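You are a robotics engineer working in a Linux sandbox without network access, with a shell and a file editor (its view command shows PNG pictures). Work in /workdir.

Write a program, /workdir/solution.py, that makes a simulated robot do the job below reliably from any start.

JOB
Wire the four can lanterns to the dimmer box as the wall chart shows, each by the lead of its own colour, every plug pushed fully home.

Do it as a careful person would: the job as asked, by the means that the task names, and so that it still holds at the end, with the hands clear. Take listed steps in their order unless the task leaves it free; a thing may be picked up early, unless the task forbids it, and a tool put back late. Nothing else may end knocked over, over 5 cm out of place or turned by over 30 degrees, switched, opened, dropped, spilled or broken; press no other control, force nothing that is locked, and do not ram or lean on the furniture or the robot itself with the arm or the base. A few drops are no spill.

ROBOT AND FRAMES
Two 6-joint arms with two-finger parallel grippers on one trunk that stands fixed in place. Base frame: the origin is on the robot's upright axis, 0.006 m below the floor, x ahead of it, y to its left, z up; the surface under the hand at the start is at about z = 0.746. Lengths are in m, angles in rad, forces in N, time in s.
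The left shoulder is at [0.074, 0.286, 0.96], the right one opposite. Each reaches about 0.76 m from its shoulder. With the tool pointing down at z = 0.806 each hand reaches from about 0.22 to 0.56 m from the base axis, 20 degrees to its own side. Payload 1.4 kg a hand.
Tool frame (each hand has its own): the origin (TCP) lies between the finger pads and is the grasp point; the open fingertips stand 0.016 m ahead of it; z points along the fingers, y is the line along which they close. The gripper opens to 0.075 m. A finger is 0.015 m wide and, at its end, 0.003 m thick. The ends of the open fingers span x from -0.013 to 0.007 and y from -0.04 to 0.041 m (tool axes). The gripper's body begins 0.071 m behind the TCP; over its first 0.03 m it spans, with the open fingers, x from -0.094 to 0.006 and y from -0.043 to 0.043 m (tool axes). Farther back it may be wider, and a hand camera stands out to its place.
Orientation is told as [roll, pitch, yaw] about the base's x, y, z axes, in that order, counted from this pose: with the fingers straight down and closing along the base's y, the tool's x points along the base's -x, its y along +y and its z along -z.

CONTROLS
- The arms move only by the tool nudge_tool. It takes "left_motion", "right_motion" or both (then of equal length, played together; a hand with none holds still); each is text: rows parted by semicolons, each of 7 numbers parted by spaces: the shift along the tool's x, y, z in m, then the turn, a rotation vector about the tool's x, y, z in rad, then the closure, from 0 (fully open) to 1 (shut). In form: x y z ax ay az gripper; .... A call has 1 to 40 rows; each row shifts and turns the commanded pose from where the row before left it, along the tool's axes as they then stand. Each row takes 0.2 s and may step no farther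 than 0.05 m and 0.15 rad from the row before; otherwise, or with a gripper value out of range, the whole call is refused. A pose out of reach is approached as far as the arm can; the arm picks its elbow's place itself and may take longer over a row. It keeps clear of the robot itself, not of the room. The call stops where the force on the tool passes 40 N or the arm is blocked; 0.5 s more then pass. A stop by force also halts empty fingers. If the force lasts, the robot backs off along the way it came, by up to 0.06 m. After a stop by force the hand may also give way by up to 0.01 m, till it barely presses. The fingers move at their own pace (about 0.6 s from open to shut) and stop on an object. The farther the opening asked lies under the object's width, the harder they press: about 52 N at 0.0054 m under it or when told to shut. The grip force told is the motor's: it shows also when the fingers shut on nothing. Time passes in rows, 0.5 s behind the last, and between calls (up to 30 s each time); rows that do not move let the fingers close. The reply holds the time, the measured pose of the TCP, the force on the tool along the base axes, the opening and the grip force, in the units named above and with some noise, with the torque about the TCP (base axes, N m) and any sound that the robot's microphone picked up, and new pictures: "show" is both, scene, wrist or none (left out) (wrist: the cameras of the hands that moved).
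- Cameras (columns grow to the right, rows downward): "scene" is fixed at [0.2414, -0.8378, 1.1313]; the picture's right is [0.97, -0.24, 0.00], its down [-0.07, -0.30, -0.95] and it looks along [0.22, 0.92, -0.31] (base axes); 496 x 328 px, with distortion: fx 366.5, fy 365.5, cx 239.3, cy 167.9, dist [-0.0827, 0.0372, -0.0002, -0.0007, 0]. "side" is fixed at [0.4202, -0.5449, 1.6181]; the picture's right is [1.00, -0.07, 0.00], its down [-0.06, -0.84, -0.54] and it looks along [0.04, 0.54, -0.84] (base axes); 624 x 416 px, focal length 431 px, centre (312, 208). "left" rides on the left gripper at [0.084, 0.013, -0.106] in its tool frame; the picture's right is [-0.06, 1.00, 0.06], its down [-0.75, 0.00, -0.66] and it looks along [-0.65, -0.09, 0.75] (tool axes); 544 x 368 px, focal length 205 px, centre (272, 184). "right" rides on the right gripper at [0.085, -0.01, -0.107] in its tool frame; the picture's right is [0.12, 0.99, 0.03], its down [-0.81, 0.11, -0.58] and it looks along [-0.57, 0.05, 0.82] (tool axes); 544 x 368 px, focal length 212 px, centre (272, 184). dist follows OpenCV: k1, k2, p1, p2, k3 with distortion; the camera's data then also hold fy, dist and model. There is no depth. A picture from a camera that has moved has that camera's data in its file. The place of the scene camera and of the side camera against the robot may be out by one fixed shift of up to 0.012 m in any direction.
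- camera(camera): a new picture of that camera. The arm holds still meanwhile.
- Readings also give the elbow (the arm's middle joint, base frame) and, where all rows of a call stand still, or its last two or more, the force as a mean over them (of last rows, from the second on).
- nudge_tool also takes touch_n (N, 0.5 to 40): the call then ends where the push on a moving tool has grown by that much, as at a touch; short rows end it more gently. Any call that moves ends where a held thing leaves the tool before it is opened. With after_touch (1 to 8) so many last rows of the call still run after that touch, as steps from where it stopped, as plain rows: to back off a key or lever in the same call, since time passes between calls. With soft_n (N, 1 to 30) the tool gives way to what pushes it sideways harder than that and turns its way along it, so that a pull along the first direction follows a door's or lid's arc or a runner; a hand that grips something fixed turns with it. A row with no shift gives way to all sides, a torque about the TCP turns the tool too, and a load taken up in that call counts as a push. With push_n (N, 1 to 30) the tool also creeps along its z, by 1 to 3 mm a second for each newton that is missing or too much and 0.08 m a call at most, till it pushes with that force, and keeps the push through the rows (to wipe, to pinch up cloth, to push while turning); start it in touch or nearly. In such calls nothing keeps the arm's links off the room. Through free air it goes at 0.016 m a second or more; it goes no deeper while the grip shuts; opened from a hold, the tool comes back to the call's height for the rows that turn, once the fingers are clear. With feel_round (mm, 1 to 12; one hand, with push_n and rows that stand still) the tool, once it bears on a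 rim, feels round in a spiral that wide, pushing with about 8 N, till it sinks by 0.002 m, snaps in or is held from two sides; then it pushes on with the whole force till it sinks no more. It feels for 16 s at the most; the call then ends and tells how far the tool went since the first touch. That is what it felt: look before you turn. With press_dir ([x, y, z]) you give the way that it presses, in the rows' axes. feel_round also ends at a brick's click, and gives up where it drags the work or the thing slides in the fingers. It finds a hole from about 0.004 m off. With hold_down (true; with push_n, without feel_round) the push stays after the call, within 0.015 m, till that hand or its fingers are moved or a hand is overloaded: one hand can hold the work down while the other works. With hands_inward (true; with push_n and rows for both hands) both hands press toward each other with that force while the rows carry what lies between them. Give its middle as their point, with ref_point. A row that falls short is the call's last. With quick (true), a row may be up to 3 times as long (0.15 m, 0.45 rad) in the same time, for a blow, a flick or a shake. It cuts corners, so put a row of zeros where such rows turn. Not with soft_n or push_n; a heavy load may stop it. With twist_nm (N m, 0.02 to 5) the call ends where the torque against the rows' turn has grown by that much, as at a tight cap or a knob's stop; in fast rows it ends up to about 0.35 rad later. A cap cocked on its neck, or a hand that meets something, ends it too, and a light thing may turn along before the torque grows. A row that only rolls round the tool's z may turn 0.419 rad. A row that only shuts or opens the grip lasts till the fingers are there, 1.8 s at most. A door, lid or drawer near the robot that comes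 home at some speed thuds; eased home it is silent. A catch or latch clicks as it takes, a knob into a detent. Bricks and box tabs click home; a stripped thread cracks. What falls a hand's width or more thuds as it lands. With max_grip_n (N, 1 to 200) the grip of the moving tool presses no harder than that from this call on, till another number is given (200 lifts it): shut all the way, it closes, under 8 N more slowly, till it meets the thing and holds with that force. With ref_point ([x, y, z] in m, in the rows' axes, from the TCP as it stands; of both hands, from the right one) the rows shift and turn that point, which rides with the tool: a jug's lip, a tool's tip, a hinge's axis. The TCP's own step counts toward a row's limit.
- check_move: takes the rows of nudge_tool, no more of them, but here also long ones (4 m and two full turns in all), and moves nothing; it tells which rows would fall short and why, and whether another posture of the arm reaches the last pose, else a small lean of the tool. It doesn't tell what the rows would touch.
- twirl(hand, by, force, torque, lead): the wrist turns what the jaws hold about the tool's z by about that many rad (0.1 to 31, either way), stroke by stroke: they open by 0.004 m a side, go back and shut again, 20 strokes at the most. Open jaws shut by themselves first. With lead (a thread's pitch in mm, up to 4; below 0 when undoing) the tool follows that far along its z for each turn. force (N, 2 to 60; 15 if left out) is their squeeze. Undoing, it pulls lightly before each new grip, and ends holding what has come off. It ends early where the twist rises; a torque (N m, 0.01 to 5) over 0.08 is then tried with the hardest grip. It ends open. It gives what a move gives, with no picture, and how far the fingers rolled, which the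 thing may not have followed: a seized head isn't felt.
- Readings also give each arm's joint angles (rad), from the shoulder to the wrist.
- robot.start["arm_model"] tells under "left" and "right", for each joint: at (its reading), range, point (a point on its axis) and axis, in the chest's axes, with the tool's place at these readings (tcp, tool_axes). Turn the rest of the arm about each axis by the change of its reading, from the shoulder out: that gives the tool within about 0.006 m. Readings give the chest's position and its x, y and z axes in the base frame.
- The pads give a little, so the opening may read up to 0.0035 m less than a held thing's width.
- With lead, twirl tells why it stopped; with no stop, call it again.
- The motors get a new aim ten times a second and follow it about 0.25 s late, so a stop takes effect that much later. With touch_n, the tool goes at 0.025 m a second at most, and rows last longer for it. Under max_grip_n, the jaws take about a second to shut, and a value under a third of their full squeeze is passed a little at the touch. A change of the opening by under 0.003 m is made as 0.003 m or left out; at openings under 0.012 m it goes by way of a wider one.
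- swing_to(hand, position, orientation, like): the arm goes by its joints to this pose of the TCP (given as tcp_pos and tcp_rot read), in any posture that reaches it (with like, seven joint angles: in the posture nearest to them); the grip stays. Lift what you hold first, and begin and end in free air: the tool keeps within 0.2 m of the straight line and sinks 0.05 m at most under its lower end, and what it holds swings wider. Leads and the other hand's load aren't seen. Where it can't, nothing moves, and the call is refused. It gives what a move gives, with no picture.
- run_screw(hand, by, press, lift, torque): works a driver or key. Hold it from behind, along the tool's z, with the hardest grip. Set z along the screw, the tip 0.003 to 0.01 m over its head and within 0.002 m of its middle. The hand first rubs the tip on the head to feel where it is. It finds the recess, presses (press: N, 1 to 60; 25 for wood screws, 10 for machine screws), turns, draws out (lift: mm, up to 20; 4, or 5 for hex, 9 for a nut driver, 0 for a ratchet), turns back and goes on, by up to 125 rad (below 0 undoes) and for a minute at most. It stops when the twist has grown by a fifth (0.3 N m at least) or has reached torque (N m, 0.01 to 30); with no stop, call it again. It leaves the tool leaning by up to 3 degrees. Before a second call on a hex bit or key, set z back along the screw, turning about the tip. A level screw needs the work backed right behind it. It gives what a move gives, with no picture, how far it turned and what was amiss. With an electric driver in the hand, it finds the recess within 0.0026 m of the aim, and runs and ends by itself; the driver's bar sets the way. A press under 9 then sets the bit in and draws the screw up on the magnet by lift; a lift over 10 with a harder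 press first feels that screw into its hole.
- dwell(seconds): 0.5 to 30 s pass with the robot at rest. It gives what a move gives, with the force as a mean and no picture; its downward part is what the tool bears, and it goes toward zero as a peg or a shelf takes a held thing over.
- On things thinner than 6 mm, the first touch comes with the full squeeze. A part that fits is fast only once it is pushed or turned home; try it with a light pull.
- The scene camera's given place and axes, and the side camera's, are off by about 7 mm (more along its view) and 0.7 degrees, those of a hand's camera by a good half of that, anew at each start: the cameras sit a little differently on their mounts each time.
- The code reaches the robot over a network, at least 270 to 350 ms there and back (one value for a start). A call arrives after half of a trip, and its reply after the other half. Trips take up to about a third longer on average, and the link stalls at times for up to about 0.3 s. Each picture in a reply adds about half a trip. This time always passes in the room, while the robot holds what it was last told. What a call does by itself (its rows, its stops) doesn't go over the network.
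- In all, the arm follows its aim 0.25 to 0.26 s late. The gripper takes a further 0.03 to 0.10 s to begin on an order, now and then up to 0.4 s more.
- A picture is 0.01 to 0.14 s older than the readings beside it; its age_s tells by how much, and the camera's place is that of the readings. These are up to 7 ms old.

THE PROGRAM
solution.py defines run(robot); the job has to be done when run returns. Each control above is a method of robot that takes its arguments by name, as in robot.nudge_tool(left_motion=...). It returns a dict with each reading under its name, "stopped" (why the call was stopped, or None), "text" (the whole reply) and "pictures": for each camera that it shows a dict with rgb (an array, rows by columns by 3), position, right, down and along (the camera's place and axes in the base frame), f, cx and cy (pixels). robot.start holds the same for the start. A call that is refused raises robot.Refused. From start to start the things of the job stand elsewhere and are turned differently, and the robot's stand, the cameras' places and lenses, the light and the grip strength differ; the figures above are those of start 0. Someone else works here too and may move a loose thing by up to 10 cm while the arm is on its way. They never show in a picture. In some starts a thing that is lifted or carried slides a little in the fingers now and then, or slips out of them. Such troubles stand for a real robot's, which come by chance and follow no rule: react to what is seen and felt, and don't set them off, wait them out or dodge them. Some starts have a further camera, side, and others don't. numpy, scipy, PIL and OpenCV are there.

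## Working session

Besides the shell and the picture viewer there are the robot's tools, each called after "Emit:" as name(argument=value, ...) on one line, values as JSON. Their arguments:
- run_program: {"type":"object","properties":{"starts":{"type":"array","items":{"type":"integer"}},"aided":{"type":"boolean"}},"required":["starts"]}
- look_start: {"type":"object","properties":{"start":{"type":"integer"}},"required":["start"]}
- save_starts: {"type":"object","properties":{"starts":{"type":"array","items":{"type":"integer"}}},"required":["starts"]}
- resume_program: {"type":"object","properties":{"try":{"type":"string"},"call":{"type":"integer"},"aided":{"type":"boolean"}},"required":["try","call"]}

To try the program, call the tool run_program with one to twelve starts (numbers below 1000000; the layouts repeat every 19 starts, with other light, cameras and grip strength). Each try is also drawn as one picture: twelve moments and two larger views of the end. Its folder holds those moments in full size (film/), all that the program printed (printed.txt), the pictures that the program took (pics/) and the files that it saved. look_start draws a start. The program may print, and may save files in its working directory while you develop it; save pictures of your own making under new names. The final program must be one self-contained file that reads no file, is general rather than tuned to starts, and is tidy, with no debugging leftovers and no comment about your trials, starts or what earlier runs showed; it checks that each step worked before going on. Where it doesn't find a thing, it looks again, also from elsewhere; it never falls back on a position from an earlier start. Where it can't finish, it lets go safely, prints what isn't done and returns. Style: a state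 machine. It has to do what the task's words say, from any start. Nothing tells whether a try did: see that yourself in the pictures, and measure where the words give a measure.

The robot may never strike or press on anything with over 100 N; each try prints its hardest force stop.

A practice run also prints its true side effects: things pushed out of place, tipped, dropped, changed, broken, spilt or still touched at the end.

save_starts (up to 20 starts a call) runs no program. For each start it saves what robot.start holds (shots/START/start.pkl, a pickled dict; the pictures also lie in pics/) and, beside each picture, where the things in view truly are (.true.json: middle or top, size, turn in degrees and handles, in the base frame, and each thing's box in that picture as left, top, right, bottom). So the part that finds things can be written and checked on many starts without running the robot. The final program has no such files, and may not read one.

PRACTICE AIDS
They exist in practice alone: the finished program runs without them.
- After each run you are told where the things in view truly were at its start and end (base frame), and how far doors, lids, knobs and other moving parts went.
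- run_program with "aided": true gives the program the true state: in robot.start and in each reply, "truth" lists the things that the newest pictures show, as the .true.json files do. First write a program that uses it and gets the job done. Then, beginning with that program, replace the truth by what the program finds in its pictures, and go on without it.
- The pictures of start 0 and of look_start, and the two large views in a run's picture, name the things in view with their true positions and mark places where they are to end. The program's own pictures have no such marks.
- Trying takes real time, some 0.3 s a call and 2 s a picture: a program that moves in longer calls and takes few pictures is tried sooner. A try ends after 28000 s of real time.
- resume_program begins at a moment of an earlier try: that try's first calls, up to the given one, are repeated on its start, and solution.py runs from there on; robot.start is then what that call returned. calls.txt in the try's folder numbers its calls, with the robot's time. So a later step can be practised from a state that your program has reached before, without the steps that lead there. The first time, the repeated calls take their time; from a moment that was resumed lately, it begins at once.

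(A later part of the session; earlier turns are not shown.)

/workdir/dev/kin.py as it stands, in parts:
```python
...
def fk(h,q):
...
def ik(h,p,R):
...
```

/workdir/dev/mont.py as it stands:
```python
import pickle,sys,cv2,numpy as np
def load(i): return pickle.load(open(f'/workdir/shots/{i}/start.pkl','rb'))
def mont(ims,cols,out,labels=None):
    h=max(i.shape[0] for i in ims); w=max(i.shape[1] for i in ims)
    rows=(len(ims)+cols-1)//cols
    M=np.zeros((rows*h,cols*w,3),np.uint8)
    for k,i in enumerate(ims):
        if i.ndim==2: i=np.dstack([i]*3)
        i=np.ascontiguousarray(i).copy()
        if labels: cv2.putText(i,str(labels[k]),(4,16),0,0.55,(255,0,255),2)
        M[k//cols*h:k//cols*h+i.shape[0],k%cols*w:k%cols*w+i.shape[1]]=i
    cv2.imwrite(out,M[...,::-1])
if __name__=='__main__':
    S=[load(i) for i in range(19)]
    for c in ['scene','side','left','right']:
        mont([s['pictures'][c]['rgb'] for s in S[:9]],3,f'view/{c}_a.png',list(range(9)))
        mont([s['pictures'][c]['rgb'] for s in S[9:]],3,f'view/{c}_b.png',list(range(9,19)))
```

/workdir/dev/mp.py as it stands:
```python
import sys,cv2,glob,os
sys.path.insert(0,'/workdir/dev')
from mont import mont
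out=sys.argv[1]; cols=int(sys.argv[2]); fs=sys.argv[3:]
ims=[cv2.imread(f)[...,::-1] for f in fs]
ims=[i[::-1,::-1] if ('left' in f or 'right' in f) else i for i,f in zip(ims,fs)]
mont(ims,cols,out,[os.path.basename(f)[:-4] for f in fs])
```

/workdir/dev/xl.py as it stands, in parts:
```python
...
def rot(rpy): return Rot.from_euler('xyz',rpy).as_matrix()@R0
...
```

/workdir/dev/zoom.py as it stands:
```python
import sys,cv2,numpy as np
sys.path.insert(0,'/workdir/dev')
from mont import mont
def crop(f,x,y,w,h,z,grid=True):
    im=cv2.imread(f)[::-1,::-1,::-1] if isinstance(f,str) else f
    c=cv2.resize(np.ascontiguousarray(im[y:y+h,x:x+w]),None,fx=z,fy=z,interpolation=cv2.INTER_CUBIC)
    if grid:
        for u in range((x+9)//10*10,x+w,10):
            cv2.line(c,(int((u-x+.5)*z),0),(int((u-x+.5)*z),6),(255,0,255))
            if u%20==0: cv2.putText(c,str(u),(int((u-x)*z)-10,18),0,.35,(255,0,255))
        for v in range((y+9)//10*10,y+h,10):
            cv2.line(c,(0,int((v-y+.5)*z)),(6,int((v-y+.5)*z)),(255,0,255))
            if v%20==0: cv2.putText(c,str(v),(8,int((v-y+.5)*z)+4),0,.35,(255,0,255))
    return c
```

```bash
cd /workdir
cat > dev/ds.py <<'EOF'
"""survey dataset"""
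import pickle,glob,numpy as np,os,json
def folder(k): return glob.glob(f'/workdir/runs/02[23]_start{190+k}')[0]
def views(k):
    L=pickle.load(open(folder(k)+'/log.pkl','rb'))
    return [(e[0],e[2],e[3]['pictures'][e[0]]) for e in L if e[1]=='look'],L[-1][2]
def truth(k):
    f=f'/workdir/dev/truth_{k}.json'
    if os.path.exists(f): return json.load(open(f))
    L=pickle.load(open(folder(k)+'/log.pkl','rb')); T={}
    for e in L:
        if e[1]=='look':
            for t in e[3]['truth']:
                if 'plug' in t['name']:
                    P=T.setdefault(t['name'],[])
                    if all(np.linalg.norm(np.subtract(t['centre'],p['centre']))>.03 for p in P): P.append(t)
                else: T.setdefault(t['name'],t)
    for c in ('red','yellow','green','blue'):
        for t in T[c+' plug']:
            p=np.array(t['centre']); q=min([np.array(x) for x in T[c+' lead']['corners']],key=lambda q:abs(np.linalg.norm(q-p)-.021))
            t['head']=float(np.arctan2(*(p-q)[[1,0]]))
    json.dump(T,open(f,'w')); return T
EOF
cd dev; python3 -c "
import ds
for k in range(19):
    T=ds.truth(k); print(k,len(T),[ (T[n]['size'],T[n]['foot_top_z'][0]) for n in ('red can lantern','blue can lantern','dimmer box')],T['red plug'][0]['size'],[T[n]['tilt'] for n in T if 'lantern' in n or 'box' in n])
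"; cd ..; python3 dev/mp.py view/m.png 3 $(ls runs/022_start191/pics/*right.png | grep -v 000_)
```

```text
0 13 [([0.085, 0.085, 0.171], 0.746), ([0.085, 0.085, 0.171], 0.746), ([0.167, 0.098, 0.079], 0.746)] [0.012, 0.012, 0.047] [0, 1, 0, 0, 0]
1 13 [([0.082, 0.082, 0.166], 0.748), ([0.082, 0.082, 0.166], 0.748), ([0.163, 0.096, 0.076], 0.748)] [0.012, 0.012, 0.045] [0, 0, 0, 0, 0]
2 13 [([0.081, 0.081, 0.164], 0.748), ([0.081, 0.081, 0.164], 0.748), ([0.16, 0.094, 0.075], 0.748)] [0.012, 0.012, 0.045] [0, 0, 0, 0, 0]
3 13 [([0.079, 0.079, 0.161], 0.736), ([0.079, 0.079, 0.161], 0.736), ([0.157, 0.092, 0.074], 0.736)] [0.011, 0.011, 0.044] [0, 0, 0, 0, 0]
4 13 [([0.081, 0.081, 0.163], 0.742), ([0.081, 0.081, 0.163], 0.742), ([0.16, 0.094, 0.075], 0.741)] [0.012, 0.012, 0.045] [2, 0, 0, 0, 0]
5 13 [([0.082, 0.082, 0.166], 0.747), ([0.082, 0.082, 0.166], 0.747), ([0.162, 0.095, 0.076], 0.746)] [0.012, 0.012, 0.045] [2, 1, 0, 0, 0]
6 13 [([0.085, 0.085, 0.172], 0.743), ([0.085, 0.085, 0.172], 0.743), ([0.168, 0.099, 0.079], 0.743)] [0.012, 0.012, 0.047] [0, 0, 0, 0, 0]
7 13 [([0.08, 0.08, 0.161], 0.736), ([0.08, 0.08, 0.161], 0.736), ([0.158, 0.093, 0.074], 0.736)] [0.011, 0.011, 0.044] [0, 0, 0, 0, 0]
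8 13 [([0.08, 0.08, 0.161], 0.733), ([0.08, 0.08, 0.161], 0.733), ([0.158, 0.093, 0.074], 0.733)] [0.012, 0.012, 0.044] [0, 0, 0, 0, 0]
9 13 [([0.082, 0.082, 0.165], 0.737), ([0.082, 0.082, 0.165], 0.737), ([0.161, 0.095, 0.076], 0.737)] [0.012, 0.012, 0.045] [0, 0, 0, 0, 0]
10 12 [([0.085, 0.085, 0.172], 0.735), ([0.085, 0.085, 0.172], 0.735), ([0.168, 0.099, 0.079], 0.735)] [0.012, 0.012, 0.047] [0, 0, 0, 0]
11 13 [([0.084, 0.084, 0.169], 0.745), ([0.084, 0.084, 0.169], 0.745), ([0.165, 0.097, 0.078], 0.745)] [0.012, 0.012, 0.046] [0, 0, 0, 0, 0]
12 13 [([0.085, 0.085, 0.172], 0.741), ([0.085, 0.085, 0.172], 0.741), ([0.169, 0.099, 0.079], 0.741)] [0.012, 0.012, 0.047] [0, 0, 0, 0, 0]
13 13 [([0.086, 0.086, 0.173], 0.742), ([0.086, 0.086, 0.173], 0.742), ([0.169, 0.1, 0.08], 0.742)] [0.012, 0.012, 0.047] [0, 0, 0, 0, 0]
14 13 [([0.086, 0.086, 0.173], 0.741), ([0.086, 0.086, 0.173], 0.741), ([0.169, 0.1, 0.08], 0.741)] [0.012, 0.012, 0.047] [0, 0, 0, 0, 0]
15 13 [([0.082, 0.082, 0.165], 0.73), ([0.082, 0.082, 0.165], 0.73), ([0.161, 0.095, 0.076], 0.73)] [0.012, 0.012, 0.045] [0, 0, 0, 0, 0]
16 13 [([0.086, 0.086, 0.173], 0.745), ([0.086, 0.086, 0.173], 0.745), ([0.169, 0.1, 0.08], 0.745)] [0.012, 0.012, 0.047] [0, 0, 0, 0, 0]
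17 13 [([0.08, 0.08, 0.162], 0.74), ([0.08, 0.08, 0.162], 0.74), ([0.158, 0.093, 0.074], 0.74)] [0.012, 0.012, 0.044] [0, 0, 0, 0, 0]
18 13 [([0.08, 0.08, 0.161], 0.732), ([0.08, 0.08, 0.161], 0.732), ([0.157, 0.093, 0.074], 0.731)] [0.011, 0.011, 0.044] [2, 0, 0, 0, 0]
```

View /workdir/view/m.png

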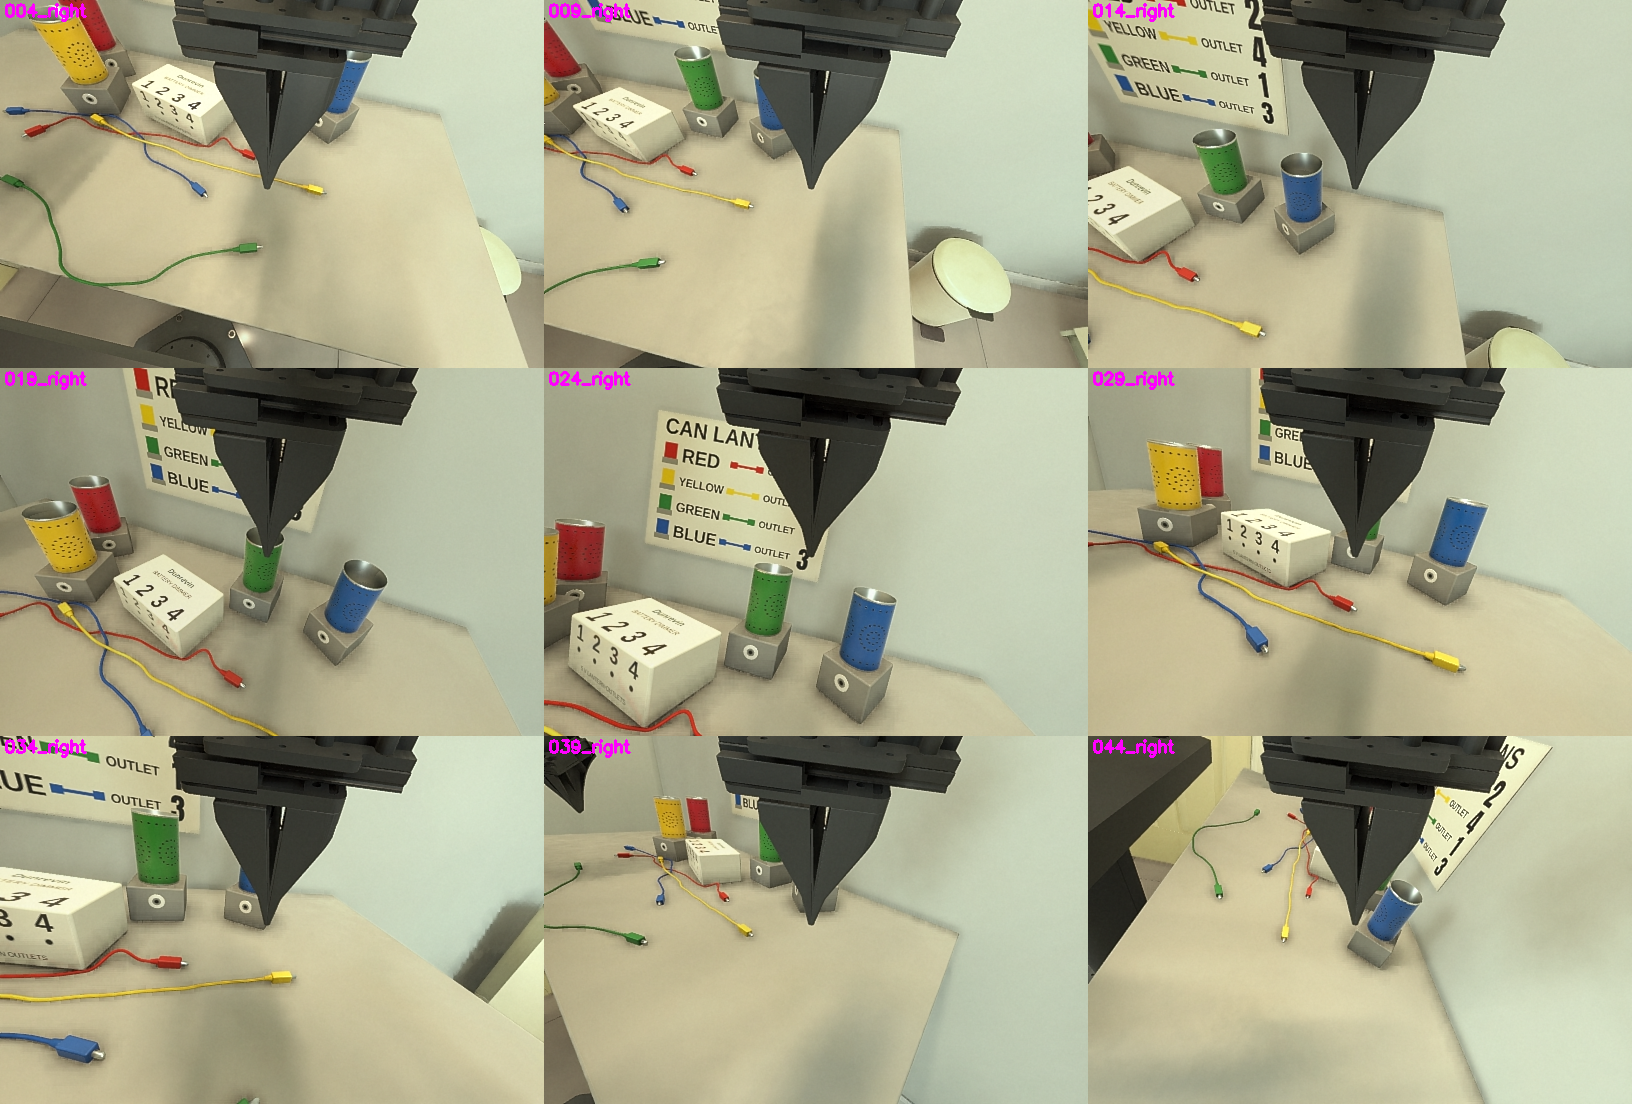

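```bash
cd /workdir/dev && cat > ov.py <<'EOF'
import numpy as np,cv2,ds
from mont import mont
def cam(c): return np.array(c['position']),np.array([c['right'],c['down'],c['along']]),c['f'],c['cx'],c['cy']
def proj(C,P):
    p,R,f,cx,cy=C; X=(np.array(P)-p)@R.T; return np.stack([cx-.5+f*X[...,0]/X[...,2],cy-.5+f*X[...,1]/X[...,2]],-1),X[...,2]
def poly(im,C,P,col=(255,0,255),closed=True):
    q,z=proj(C,P)
    if z.min()>0.03: cv2.polylines(im,[np.round(q*16).astype(np.int32)],closed,col,1,cv2.LINE_AA,4)
def draw(im,C,T):
    for n,t in T.items():
        if 'lead' in n: continue
        if 'plug' in n:
            for p in t:
                d=np.array([np.cos(p['head']),np.sin(p['head']),0])*p['size'][2]/2; poly(im,C,[p['centre']-d,p['centre']+d])
            continue
        a=np.radians(t['yaw']); u=np.array([np.cos(a),np.sin(a),0]); v=np.array([u[1],-u[0],0]); c=np.array([*t['centre'][:2],t['foot_top_z'][0]]); s=t['size']
        for h in (0.003,s[2] if 'box' in n else s[2]*0.37):
            poly(im,C,[c+u*i*s[0]/2+v*j*s[1]/2+[0,0,h] for i,j in[(1,1),(1,-1),(-1,-1),(-1,1)]])
        if 'lantern' in n: poly(im,C,[c+[np.cos(b)*s[0]*.39,np.sin(b)*s[0]*.39,s[2]] for b in np.linspace(0,6.28,20)])
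    return im
if __name__=='__main__':
    ims=[];lab=[]
    for k in (0,4,5,10,17,18):
        V,_=ds.views(k)
        for i in (6,7):
            ims.append(draw(V[i][2]['rgb'].copy(),cam(V[i][2]),ds.truth(k))[::-1,::-1].copy()); lab.append(f'{k} {V[i][0]}')
    mont(ims,4,'/workdir/view/m.png',lab)
EOF
python3 ov.py
```

```text
(no output)
```

View /workdir/view/m.png

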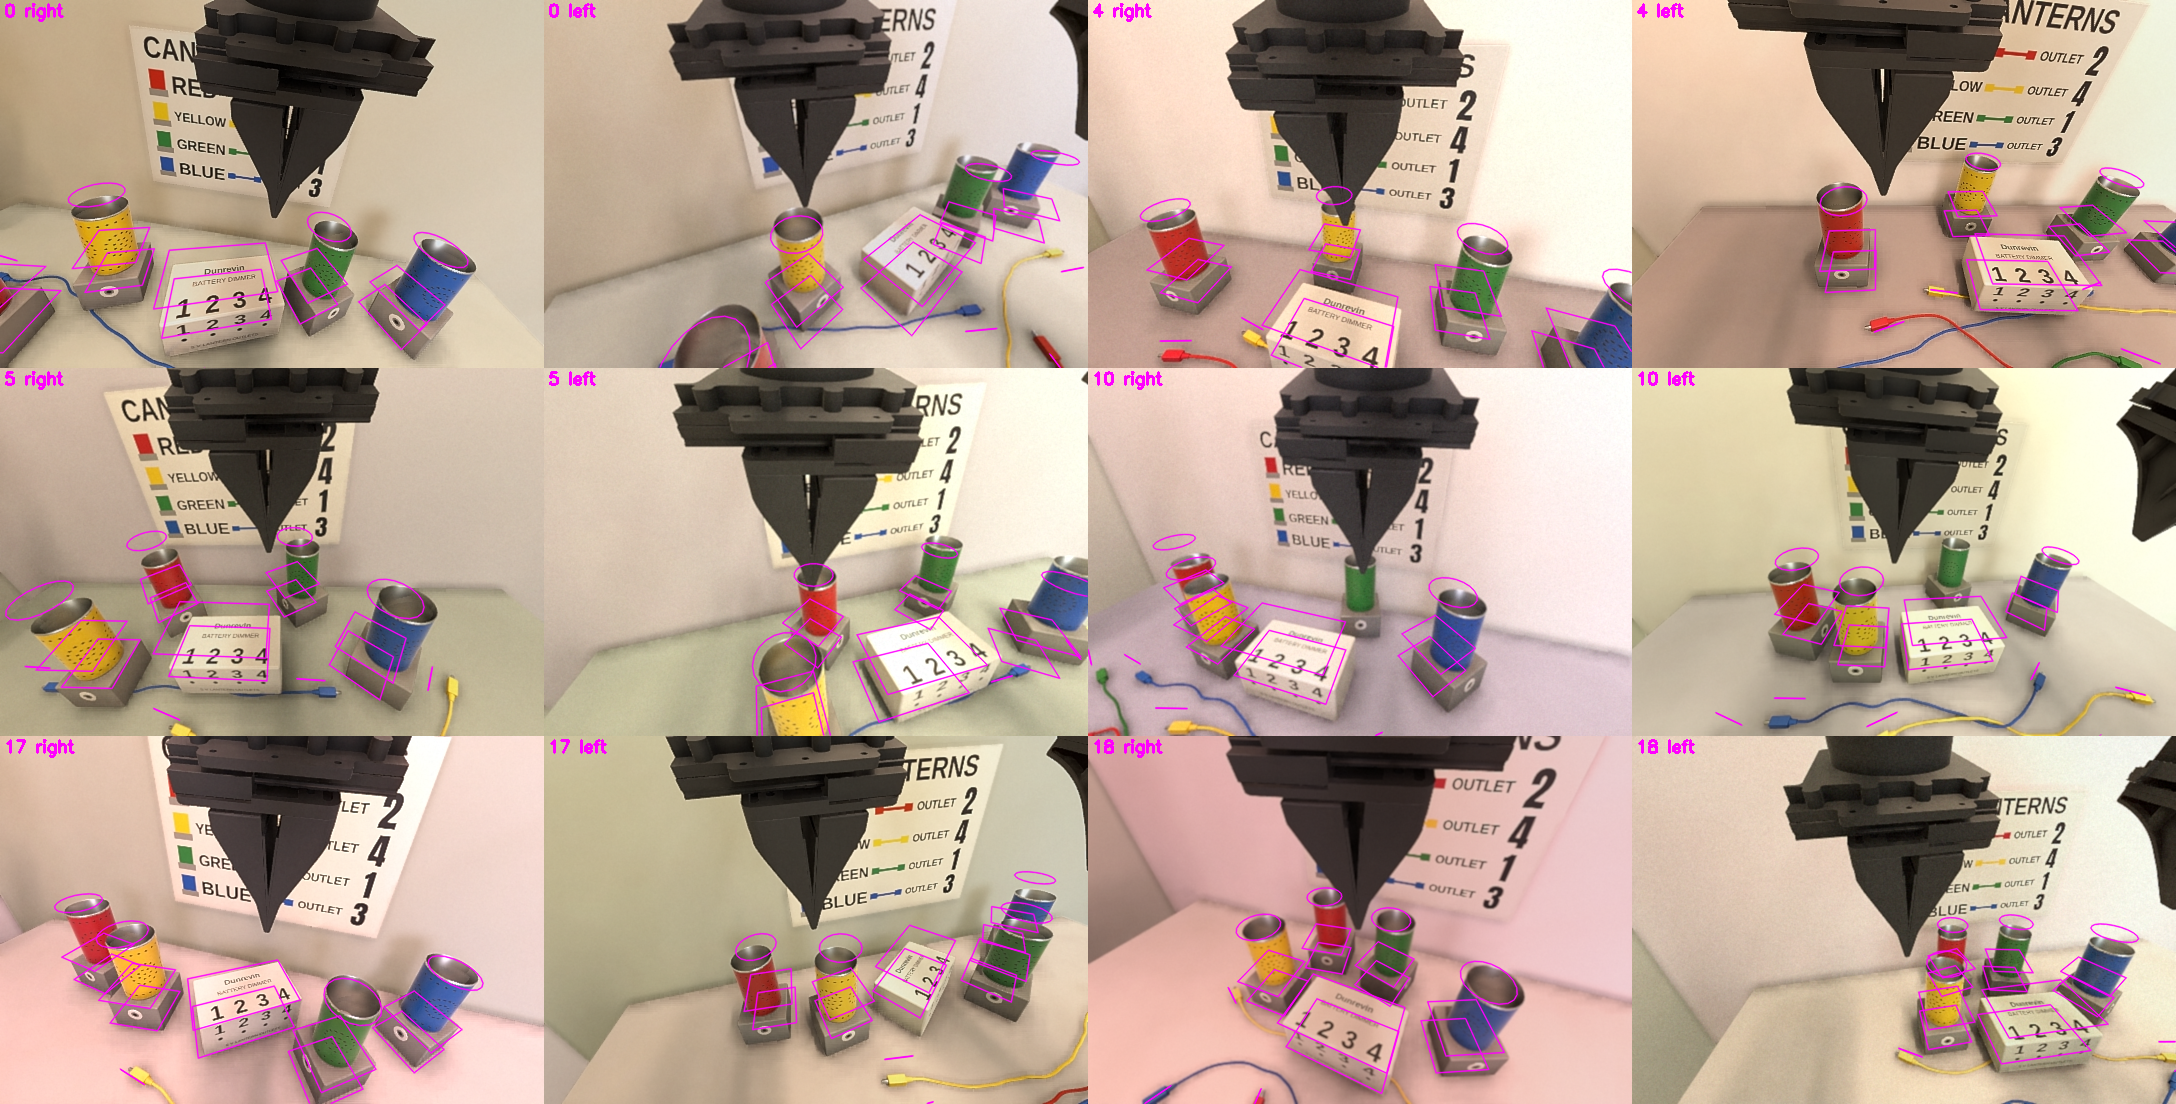

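```bash
cd /workdir/dev && cat > t_col.py <<'EOF'
import numpy as np,cv2,ds
from mont import mont
H=np.zeros((500,500))
for k in range(19):
    V,_=ds.views(k)
    for h,r,c in V[:14]:
        im=cv2.GaussianBlur(c['rgb'].astype(np.float32),(0,0),0.6)
        px=im.reshape(-1,3)[::7]; ok=(px.min(1)>90)&(px.max(1)<250)&(px.min(1)>0.55*px.max(1))
        w=np.median(px[ok]/px[ok].mean(1,keepdims=True),0)
        L=np.log(im/w+12); x=(L[...,0]-L[...,1])/2**.5; y=(L[...,0]+L[...,1]-2*L[...,2])/6**.5
        H+=np.histogram2d(-y.ravel(),x.ravel(),500,[[-1.5,1.5]]*2)[0]
    print(k,w.round(2),np.median(px[ok],0).round())
im=cv2.applyColorMap(np.uint8(np.clip(np.log1p(H)*28,0,255)),cv2.COLORMAP_JET)
for r in (.2,.3,.4,.5): cv2.circle(im,(250,250),int(r*500/3),(255,255,255))
cv2.imwrite('../view/m.png',cv2.resize(im,None,fx=1.5,fy=1.5))
for k in range(19):
    T=ds.truth(k); B=T['dimmer box']; o=[]
    def fr(t): a=np.radians(t['yaw']); u=np.array([np.cos(a),np.sin(a)]); return np.array(t['centre'][:2]),u,np.array([u[1],-u[0]])
    for c,i in dict(red=2,yellow=4,green=1,blue=3).items():
        if c+' can lantern' not in T: continue
        p,u,n=fr(B); a=p+n*(B['size'][1]/2+.035)+u*(i-2.5)*.035; p,u,n=fr(T[c+' can lantern']); b=p+n*(.042+.035)
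        P=T[c+' plug']; o.append('%s %.2f (%.2f)'%(c[0],np.linalg.norm(a-b),np.linalg.norm(np.subtract(P[0]['centre'],P[1]['centre']))-.042))
    print(k,o)
EOF
python3 t_col.py | tail -19
```

```text
0 ['r 0.31 (0.34)', 'y 0.25 (0.39)', 'g 0.23 (0.40)', 'b 0.22 (0.41)']
1 ['r 0.20 (0.37)', 'y 0.20 (0.42)', 'g 0.21 (0.36)', 'b 0.27 (0.38)']
2 ['r 0.23 (0.39)', 'y 0.13 (0.41)', 'g 0.33 (0.38)', 'b 0.28 (0.31)']
3 ['r 0.34 (0.36)', 'y 0.21 (0.42)', 'g 0.23 (0.37)', 'b 0.26 (0.41)']
4 ['r 0.27 (0.39)', 'y 0.19 (0.42)', 'g 0.27 (0.38)', 'b 0.32 (0.42)']
5 ['r 0.15 (0.38)', 'y 0.26 (0.37)', 'g 0.21 (0.38)', 'b 0.29 (0.42)']
6 ['r 0.42 (0.39)', 'y 0.31 (0.40)', 'g 0.20 (0.34)', 'b 0.28 (0.41)']
7 ['r 0.20 (0.41)', 'y 0.22 (0.42)', 'g 0.18 (0.36)', 'b 0.27 (0.35)']
8 ['r 0.37 (0.39)', 'y 0.28 (0.42)', 'g 0.17 (0.36)', 'b 0.29 (0.38)']
9 ['r 0.20 (0.42)', 'y 0.24 (0.39)', 'g 0.22 (0.40)', 'b 0.30 (0.39)']
10 ['r 0.22 (0.39)', 'y 0.23 (0.40)', 'b 0.30 (0.39)']
11 ['r 0.31 (0.42)', 'y 0.32 (0.42)', 'g 0.22 (0.40)', 'b 0.34 (0.39)']
12 ['r 0.29 (0.38)', 'y 0.30 (0.39)', 'g 0.17 (0.39)', 'b 0.17 (0.37)']
13 ['r 0.26 (0.37)', 'y 0.20 (0.42)', 'g 0.21 (0.36)', 'b 0.31 (0.39)']
14 ['r 0.33 (0.41)', 'y 0.29 (0.42)', 'g 0.15 (0.39)', 'b 0.23 (0.38)']
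15 ['r 0.27 (0.41)', 'y 0.23 (0.37)', 'g 0.23 (0.34)', 'b 0.30 (0.37)']
16 ['r 0.36 (0.39)', 'y 0.26 (0.32)', 'g 0.17 (0.38)', 'b 0.26 (0.37)']
17 ['r 0.33 (0.39)', 'y 0.25 (0.40)', 'g 0.08 (0.31)', 'b 0.17 (0.39)']
18 ['r 0.17 (0.35)', 'y 0.21 (0.41)', 'g 0.25 (0.38)', 'b 0.19 (0.36)']
```

View /workdir/view/m.png

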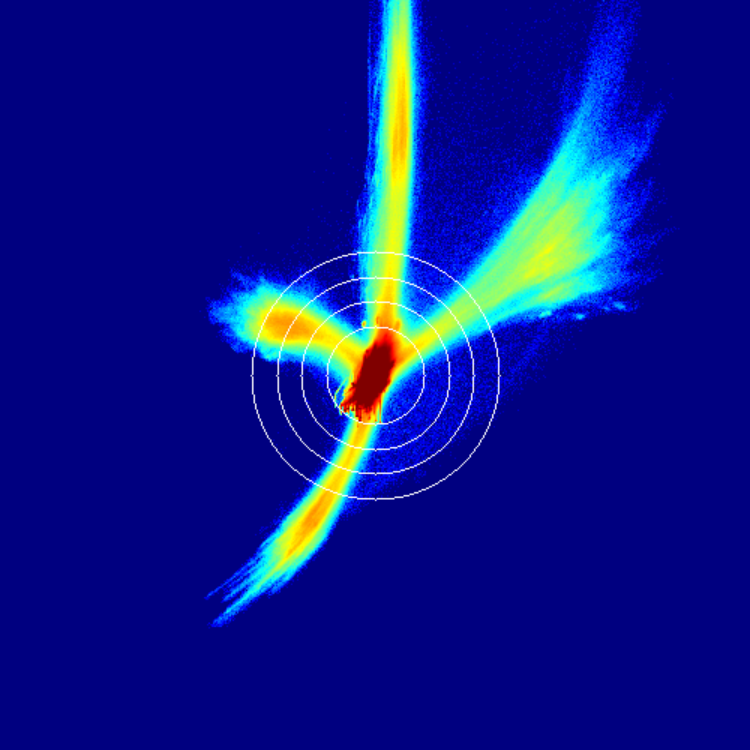

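```bash
cd /workdir/dev && cat > fit0.py <<'EOF'
"""true camera poses of the survey views from the truth"""
import numpy as np,cv2,ds,pickle,sys
from scipy import ndimage as ndi
from scipy.optimize import least_squares
from scipy.spatial.transform import Rotation as Rot
from ov import *
np.set_printoptions(precision=3,suppress=True,linewidth=200)
HUE=dict(red=(35,22,.38),yellow=(84,17,.42),green=(150,32,.2),blue=(-113,30,.27))
def ex(v): return Rot.from_rotvec(v).as_matrix()
def prep(rgb):
    im=cv2.GaussianBlur(rgb.astype(np.float32),(0,0),0.6)
    px=im.reshape(-1,3)[::7]; ok=(px.min(1)>90)&(px.max(1)<250)&(px.min(1)>0.55*px.max(1))
    w=np.median(px[ok]/px[ok].mean(1,keepdims=True),0); im=im/w
    L=np.log(im+12); x=(L[...,0]-L[...,1])/2**.5; y=(L[...,0]+L[...,1]-2*L[...,2])/6**.5
    h=np.degrees(np.arctan2(y,x)); m=np.hypot(x,y)
    X=(im[...,0]-im[...,1])/2**.5; Y=(im[...,0]+im[...,1]-2*im[...,2])/6**.5
    M={c:(abs(h-a)<d)&(m>t) for c,(a,d,t) in HUE.items()}
    return im,M
def samp(im,q): return cv2.remap(im,q[...,0].astype(np.float32),q[...,1].astype(np.float32),cv2.INTER_LINEAR,borderMode=cv2.BORDER_CONSTANT)
def scale(T): return np.mean([T['red can lantern']['size'][2]/.167,T['dimmer box']['size'][0]/.1635])
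def canpts(C,c,s,G):
    r,z0,z1=np.array(G)*s; d=C[0][:2]-c[:2]; a=np.arctan2(d[1],d[0]); b=np.arccos(min(.99,r/np.linalg.norm(d)))
    P=[];N=[]
    for sg in(1,-1):
        n=np.array([np.cos(a+sg*b),np.sin(a+sg*b),0])
        for z in np.linspace(z0+.01,z1-.01,7): P.append(c+n*r+[0,0,z]); N.append(n)
    for z,sg in((z0,-1),(z1,1)):
        for t in np.linspace(-.6,.6,5)*b: n=np.array([np.cos(a+t),np.sin(a+t),0]); P.append(c+n*r+[0,0,z]); N.append([0,0,sg])
    return np.array(P),np.array(N,float)
def edges(im,mask,C,P,N,rng):
    q,z=proj(C,P); n=proj(C,P+N*1e-3)[0]-q; n/=np.linalg.norm(n,axis=1)[:,None]
    t=np.arange(-rng,rng+.01,.25); m=samp(mask,q[:,None]+n[:,None]*t[:,None])>.5
    cr=m[:,:-1]&~m[:,1:]; cost=np.where(cr,abs(t[:-1]),99); i=cost.argmin(1); ok=(cost.min(1)<99)&(z>.05)
    e=q+n*t[i][:,None]; t=np.arange(-3,3.01,.25); pr=samp(im,e[:,None]+n[:,None]*t[:,None])
    a=pr[:,:4].mean(1); b=pr[:,-4:].mean(1); f=np.clip(np.einsum('ijk,ik->ij',pr-b[:,None],a-b)/(((a-b)**2).sum(1)[:,None]+1),0,1)
    e=e+n*(f.mean(1)*6.25-3.125)[:,None]
    ok&=(b.min(1)>80)&(b.max(1)<1.5*b.min(1))&(e.min(1)>4)&(e[:,0]<539)&(e[:,1]<363)
    return ok,e,n
def fitview(c,T,G):
    C0=cam(c); im,M=prep(c['rgb']); s=scale(T); P=[];Q=[];W=[]
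    F={}
    for col,m in M.items():
        m=cv2.morphologyEx(m.astype(np.uint8),cv2.MORPH_CLOSE,np.ones((3,3),np.uint8)); m=ndi.binary_fill_holes(m); F[col]=m.astype(np.float32)
        D=ndi.distance_transform_edt(m)
        for t in T[col+' plug']+([T[col+' can lantern']] if col+' can lantern' in T else []):
            big='lantern' in t['name']; p=np.array(t['centre'])+([0,0,.03] if big else np.array([np.cos(t['head']),np.sin(t['head']),0])*0)
            q,z=proj(C0,p)
            if z<.08: continue
            rad=(.018 if big else .0042)*C0[2]/z
            core=D>rad+.4; op=(ndi.distance_transform_edt(~core)<=rad+1)&m if core.any() else core
            lab,n=ndi.label(op); best=None
            for j,cm in enumerate(ndi.center_of_mass(op,lab,range(1,n+1))):
                cm=np.array(cm[::-1]); A=(lab==j+1).sum()*(z/C0[2])**2; d=np.linalg.norm(cm-q)
                if d<40 and (.003<A<.02 if big else 1.5e-4<A<1.2e-3) and (best is None or d<best[0]) and cm.min()>12 and cm[0]<532 and cm[1]<356: best=(d,cm)
            if best: P.append(p);Q.append(best[1]);W.append(.3 if big else 1)
    if len(P)<4: return None
    P,Q,W=map(np.array,(P,Q,W))
    mk=lambda x:(C0[0]+x[:3],C0[1]@ex(x[3:]).T,*C0[2:])
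    pri=np.array([.015]*3+[.1]*3)
    x=least_squares(lambda x:np.r_[((proj(mk(x),P)[0]-Q)*W[:,None]).ravel(),x/pri*2],np.zeros(6),loss='soft_l1',x_scale=pri).x
    for rng in (8,4,3):
        E=[]
        for col in F:
            if col+' can lantern' not in T or T[col+' can lantern']['tilt']: continue
            t=T[col+' can lantern']; cc=np.array([*t['centre'][:2],t['centre'][2]-.0835*s]); p,n=canpts(mk(x),cc,s,G); ok,e,nn=edges(im,F[col],mk(x),p,n,rng)
            E.append((p[ok],e[ok],nn[ok],n[ok],np.nonzero(ok)[0]))
        p,e,nn,n,idx=[np.concatenate(a) for a in zip(*E)]
        res=lambda x:np.r_[((proj(mk(x),p)[0]-e)*nn).sum(1),((proj(mk(x),P)[0]-Q)[W==1]).ravel(),x/pri*.5]
        r=least_squares(res,x,loss='cauchy',x_scale=pri,f_scale=.7); x=r.x
    C=mk(x); d=-r.fun[:len(p)]/np.linalg.norm(proj(C,p+n*1e-3)[0]-proj(C,p)[0],axis=1)
    return dict(C=C,x=x,n=(int((W==1).sum()),len(p)),med=np.median(abs(r.fun)),d=d,idx=idx,obs=(p,e,nn,P[W==1],Q[W==1]))
if __name__=='__main__':
    G=[.0322,.064,.163] if len(sys.argv)<2 else eval(sys.argv[1]); out={}
    for k in range(19):
        V,_=ds.views(k); T=ds.truth(k)
        for i,(h,r,c) in enumerate(V):
            f=fitview(c,T,G)
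            if f: out[k,i]=f
    pickle.dump(out,open('fit0.pkl','wb'))
    d=np.concatenate([f['d'] for f in out.values()]); idx=np.concatenate([f['idx'] for f in out.values()])
    print(len(out),'median px',np.median([f['med'] for f in out.values()]),'side/bottom/top mm',[np.median(d[m]).round(2) for m in(idx<14,(idx>=14)&(idx<19),idx>=19)])
EOF
time python3 fit0.py
```

```text
270 median px 0.37183400965784763 side/bottom/top mm [np.float64(-1.04), np.float64(0.42), np.float64(0.41)]
real	0m50.332s
user	0m49.573s
sys	0m0.880s
```

```bash
cd /workdir/dev && python3 fit0.py "[.0307,.0633,.1636]" && cat > fit1.py <<'EOF'
from fit0 import *
from kin import *
from xl import rot
Fz=pickle.load(open('fit0.pkl','rb'))
def rv(R): return Rot.from_matrix(R).as_rotvec()
for k in (0,5,10):
    V,_=ds.views(k)
    for h in('right','left'):
        print(k,h)
        for i,(hh,r,c) in enumerate(V):
            if hh!=h or (k,i) not in Fz: continue
            f=Fz[k,i]; p=np.array(r[h+'_tcp_pos']); R=rot(r[h+'_tcp_rot']); x=f['x']
            dp=x[:3]+(ex(x[3:])-np.eye(3))@(p-c['position'])
            print('  ',i//2,f['n'],'%.2f'%f['med'],'tcp err',(dp*1000).round(1),'rot(tool) deg',np.degrees(R.T@x[3:]).round(1))
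EOF
python3 fit1.py
```

```text
270 median px 0.21196880684164632 side/bottom/top mm [np.float64(-0.18), np.float64(0.09), np.float64(0.09)]
0 right
   0 (7, 41) 0.12 tcp err [ 3.5  9.5 -1.5] rot(tool) deg [-0.6 -3.1  1. ]
   1 (4, 24) 0.14 tcp err [ 1.4 -0.1 -1.2] rot(tool) deg [ 1.2 -3.6  1. ]
   5 (3, 60) 0.22 tcp err [ 1.6 10.7  7.5] rot(tool) deg [-0.6 -2.8  1.9]
   6 (4, 26) 0.18 tcp err [5.1 9.7 5.7] rot(tool) deg [-2.1 -2.1  2.3]
   7 (6, 43) 0.14 tcp err [-1.1 -0.4 -0.8] rot(tool) deg [ 2.3 -1.7  0.3]
   8 (7, 43) 0.16 tcp err [-6.3 -0.2  3.1] rot(tool) deg [3.  0.1 0.9]
0 left
   0 (6, 60) 0.26 tcp err [-7.3  7.7  7.7] rot(tool) deg [0.5 1.9 1.3]
   1 (4, 53) 0.33 tcp err [-9.4  2.7  9.6] rot(tool) deg [1.6 0.5 1.5]
   3 (2, 48) 0.23 tcp err [-12.   10.7   3.8] rot(tool) deg [0.5 1.3 2. ]
   5 (4, 72) 0.19 tcp err [-7.6 12.  -2.7] rot(tool) deg [0.3 2.  2.3]
   7 (3, 52) 0.29 tcp err [-5.2  5.4  2.3] rot(tool) deg [ 1.5 -1.3  1. ]
   8 (4, 20) 0.19 tcp err [-0.8 10.3  9.3] rot(tool) deg [ 0.8 -1.6  1.3]
5 right
   0 (7, 47) 0.16 tcp err [-3.7  9.1  4.8] rot(tool) deg [-3.4 -3.5  0.7]
   1 (5, 70) 0.23 tcp err [-1.2 -3.6  5.5] rot(tool) deg [-0.3 -5.2  0.7]
   2 (2, 65) 0.33 tcp err [-3.9 -3.8 12.8] rot(tool) deg [-0.4 -4.7  0.8]
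   3 (3, 64) 0.30 tcp err [-4.6  8.9 11.3] rot(tool) deg [-2.5 -3.7  1.3]
   5 (4, 68) 0.16 tcp err [-8.1  7.2 11. ] rot(tool) deg [-3.1 -3.2  2. ]
   6 (4, 46) 0.18 tcp err [-6.6  9.   8.2] rot(tool) deg [-4.6 -0.7  2.3]
   7 (6, 42) 0.19 tcp err [ -4.4 -10.8   8.5] rot(tool) deg [ 3.  -3.7 -0.9]
   8 (7, 28) 0.26 tcp err [ -6.  -11.2  13.4] rot(tool) deg [ 5.2 -2.2 -0.1]
5 left
   0 (5, 46) 0.23 tcp err [ 8.2  4.  -6.8] rot(tool) deg [-3.9 -1.6  2.3]
   1 (3, 43) 0.18 tcp err [ 2.5 -0.2 -0.8] rot(tool) deg [-3.2  1.   2.3]
   3 (1, 61) 0.24 tcp err [ 4.  -6.2  4.6] rot(tool) deg [-4.6 -0.1  2.2]
   5 (3, 50) 0.15 tcp err [10.9  1.6  1.8] rot(tool) deg [-3.7 -0.9  2.7]
   7 (6, 47) 0.17 tcp err [ 0.5 -8.5 -6. ] rot(tool) deg [-0.6  2.5  1.5]
   8 (5, 0) 0.16 tcp err [ 0.8 -4.9 -4. ] rot(tool) deg [1.2 2.6 1.4]
10 right
   0 (8, 48) 0.20 tcp err [-10.1   8.8   4.6] rot(tool) deg [-2.9 -4.7 -0.2]
   1 (4, 42) 0.24 tcp err [-12.8  -6.3   5.3] rot(tool) deg [ 1.1 -6.7  0.1]
   3 (2, 57) 0.34 tcp err [-9.9  7.5  8.1] rot(tool) deg [-2.1 -4.9  0.1]
   5 (5, 52) 0.18 tcp err [-12.5   8.   10.9] rot(tool) deg [-2.5 -4.3  1.1]
   7 (6, 32) 0.27 tcp err [ -6.8 -14.8   3.9] rot(tool) deg [ 4.  -3.8 -2.5]
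   8 (4, 15) 0.23 tcp err [-14.7 -14.8  18.5] rot(tool) deg [ 6.7 -0.5 -1. ]
10 left
   0 (8, 49) 0.19 tcp err [-0.7 -7.8 -1.9] rot(tool) deg [ 0.1 -4.6  1.8]
   1 (7, 56) 0.15 tcp err [-5.3  3.  -2. ] rot(tool) deg [-3.  -4.2  1.7]
   2 (3, 53) 0.21 tcp err [-4.5  2.3  3.4] rot(tool) deg [-2.7 -4.4  1.8]
   3 (3, 66) 0.23 tcp err [ -2.7 -11.3   3.7] rot(tool) deg [-0.9 -4.6  1.5]
   5 (8, 72) 0.15 tcp err [ -1.7 -10.3   7.3] rot(tool) deg [-0.2 -4.5  0.5]
   6 (4, 25) 0.18 tcp err [ -1.9 -10.2   3.3] rot(tool) deg [ 2.3 -3.8  0.4]
   7 (6, 33) 0.16 tcp err [-7.2  9.1 -0.1] rot(tool) deg [-4.4 -0.9  3.4]
   8 (5, 27) 0.19 tcp err [-8.8  9.   5.5] rot(tool) deg [-5.2  0.9  2.4]
```

```bash
cd /workdir/dev && cat > fit2.py <<'EOF'
from fit0 import *
from kin import *
from xl import rot
Fz=pickle.load(open('fit0.pkl','rb'))
def grav(h,q):
    p,R,P,A=fk(h,q); cm=[(P[1]+P[2])/2,(P[2]+P[3])/2,(P[3]+P[4])/2,p+R@[-.044,0,-.10]]; m=[1.47,.98,.47,1.0]; first=[1,2,3,5]
    return np.array([sum(np.cross(c-P[j],[0,0,-9.8*mm])@A[j] for c,mm,f in zip(cm,m,first) if j<=f) for j in range(6)])
def data(k,h):
    L=pickle.load(open(ds.folder(k)+'/log.pkl','rb')); D=[]; i=-1
    for e in L:
        if e[0]==h and e[1]=='cmd': qc=ik(h,*e[3][:2])
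        if e[1]=='look':
            i+=1
            if e[0]!=h or (k,i) not in Fz or Fz[k,i]['med']>.45: continue
            r=e[2]; c=cam(e[3]['pictures'][h]); q=ik(h,np.array(r[h+'_tcp_pos']),rot(r[h+'_tcp_rot'])); p,R=fk(h,q)[:2]
            D.append((q,R.T@(c[0]-p),c[1]@R,c[2:],Fz[k,i]['obs'],grav(h,q),np.clip((qc-q)/np.array([6,14,14,12,11,9])*1e3,-1,1),Fz[k,i]['C']))
    return D
def resid(C,o): return np.r_[((proj(C,o[0])[0]-o[1])*o[2]).sum(1),(proj(C,o[3])[0]-o[4]).ravel()]
def fit(h,D,use):
    pri=np.r_[[.03]*6,[.003]*3,[.005]*3,[.01]*6,[.002,.002,.002,.01,.01,.01]]; on=np.repeat(use,6)>0
    def res(y):
        x=np.zeros(24); x[on]=y; o=[]
        for q,m,Rm,f,obs,g,s,_ in D:
            p,R=fk(h,q+x[:6]+x[12:18]*s+x[18:]*g)[:2]; o.append(resid((p+R@(m+x[6:9]),Rm@ex(x[9:12]).T@R.T,*f),obs))
        return np.r_[np.concatenate(o),y/pri[on]*.4]
    r=least_squares(res,np.zeros(on.sum()),loss='soft_l1',f_scale=.5,x_scale=pri[on],max_nfev=25); x=np.zeros(24); x[on]=r.x
    return x,np.median(abs(r.fun[:-on.sum()]))
if __name__=='__main__':
    X=[]
    for k in range(0,19):
        for h in('right','left'):
            D=data(k,h); o=[fit(h,D,u) for u in([1,1,0,0],[1,1,0,1],[1,1,1,1])]; X.append([a[0] for a in o])
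            if k<7: print(k,h,len(D),np.array([a[1] for a in o]+[np.median(abs(np.concatenate([resid(d[7],d[4]) for d in D])))]).round(2),(o[0][0][:12]*1000).round())
    X=np.array(X)*1000
    for j in range(3): print('mean',X[:,j].mean(0).round(1)); print('sd  ',X[:,j].std(0).round(1))
EOF
time python3 fit2.py
```

```text
0 right 6 [0.47 0.31 0.29 0.16] [  8. -12.  12. -42.  14.  27.  -1.   5.  -4.  -1.   2.  -0.]
0 left 6 [0.61 0.56 0.39 0.27] [-22.   6.  -3.  26. -41. -48.   1.   5.  -6.  -3.   6.  -0.]
1 right 8 [0.65 0.6  0.5  0.22] [  0.  15.  -7.  13.   2. -37.  -3.   3.  -4.   9.   5.  -1.]
1 left 8 [0.57 0.56 0.36 0.22] [ -7.   7.   2.   7.   1.  -9.  -3.  -5.  -1. -16.  -3.   2.]
2 right 8 [0.69 0.59 0.33 0.25] [ 1.  6.  2. -2. 13. -4. -1.  1. -6. 14. -8. -1.]
2 left 8 [1.19 1.01 0.52 0.23] [-11.  24. -13.  36. -11.  24.  -9.   1.   4.   3.  -9.   1.]
3 right 6 [0.89 0.67 0.39 0.25] [ -9.  19. -16.  27.  -8.   9.   2.   1.  -4.   6. -12.  -1.]
3 left 6 [0.8  0.5  0.33 0.25] [ -8.  39. -31.  39.   6.  19.  -1.  -1.  -6.  -2. -19.   0.]
4 right 8 [0.79 0.63 0.45 0.19] [ 17. -34.  35. -62.  40.   3.   7.   2.  -4.  -9.   4.   1.]
4 left 8 [0.52 0.49 0.26 0.19] [ -9.   9.   1. -13. -31.  31.   2.  -1.  -4.  -7.   0.  -1.]
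5 right 8 [0.97 0.74 0.77 0.22] [ -1. -16.  29. -83. -22.  12.  11.  -0. -11.  -0.  -8.   2.]
5 left 6 [0.58 0.38 0.3  0.2 ] [  5.  -5.  -6.  30.  45. -33. -12.  -8.   5. -16.  -3.   2.]
6 right 7 [0.61 0.57 0.27 0.21] [  8. -12.  14. -28.  18.  -8.  -4.   6.  -3.   4.  -2.  -2.]
6 left 7 [0.49 0.39 0.32 0.23] [ -3.   3.   6. -17. -15.  30.  -5.  -3.   4. -12. -11.  -1.]
mean [-2.6  2.2  2.6 -5.6 -1.3 -6.2 -0.7  0.2 -2.1 -0.4 -2.7 -0.1  0.   0.   0.   0.   0.   0.   0.   0.   0.   0.   0.   0. ]
sd   [12.8 16.7 13.2 35.6 24.7 34.3  7.3  4.2  4.6 10.   7.5  1.4  0.   0.   0.   0.   0.   0.   0.   0.   0.   0.   0.   0. ]
mean [-0.7 11.6  0.8 -4.   1.2 -4.5 -0.1  0.1 -1.4 -0.2 -2.8 -0.1  0.   0.   0.   0.   0.   0.   0.  -1.4 -0.4  1.  -8.6  0. ]
sd   [13.6 42.5 81.4 45.3 25.5 33.7  6.   4.1  6.6  8.1  8.2  1.3  0.   0.   0.   0.   0.   0.   0.   4.8 14.5 19.4 19.9  0. ]
mean [-3.5  2.8 10.5 -2.3  0.2 -7.8  0.2  0.1  0.1 -0.7 -8.  -0.1 -3.2 -1.1  0.7  0.2 -1.2 -0.8 -0.  -0.2 -2.3  4.8  6.2  0. ]
sd   [10.8 29.4 44.3 44.3 23.8 33.6  6.6  3.8  5.4  8.6  8.   1.2  3.9  3.6  5.3  6.1  5.1  2.1  0.   2.6  8.7 12.5 29.4  0. ]
real	0m19.301s
user	0m29.497s
sys	0m0.331s
```

```bash
cd /workdir/dev
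cat > t_hand.py <<'EOF'
from fit0 import *
from kin import *
from xl import rot
from zoom import crop
def rect(x0,x1,y,z): return [(x0,-y,z),(x1,-y,z),(x1,y,z),(x0,y,z)]
def show(run,j,h,off,box,z):
    L=pickle.load(open(f'../runs/{run}/log.pkl','rb')); looks=[]; last=None
    for e in L:
        if e[1] not in('cmd','look','start'): last=e[3]
        if e[1]=='look': looks.append((last or e[2],list(e[3]['pictures'].values())[0]))
    r,c=looks[j]; C=cam(c); p=np.array(r[h+'_tcp_pos']); R=rot(r[h+'_tcp_rot']); w=r[h+'_width']/2
    im=cv2.resize(np.uint8(255*(c['rgb']/255.)**.6),None,fx=z,fy=z,interpolation=cv2.INTER_CUBIC); C=(C[0],C[1],C[2]*z,(C[3]+off[0])*z,(C[4]+off[1])*z)
    for x0,x1,y,zz in [(-.011,.005,w+.003,.016),(-.03,.006,w+.008,-.005),(-.07,0,w+.02,-.04),(-.088,0,w+.027,-.065),(-.094,.006,.043,-.071),(-.094,.006,.043,-.101)]: poly(im,C,p+np.array(rect(x0,x1,y,zz))@R.T)
    for zz in(-.11,-.14): poly(im,C,p+np.array([(-.044+.03*np.cos(a),.03*np.sin(a),zz) for a in np.linspace(0,6.3,16)])@R.T)
    poly(im,C,fk(h,ik(h,p,R))[2],(0,255,0),False)
    poly(im,C,p+np.array(rect(.073,.095,.011,-.106))@R.T)
    im=im[::-1,::-1] if c['f']<260 else im
    return im[box[1]*z:box[3]*z,box[0]*z:box[2]*z].copy()
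mont([show('017_start11',2,'right',(0,0),(250,0,544,220),3),show('016_start11',0,'right',(0,0),(230,0,524,220),3)],2,'../view/m.png')
EOF
python3 t_hand.py
```

```text
(no output)
```

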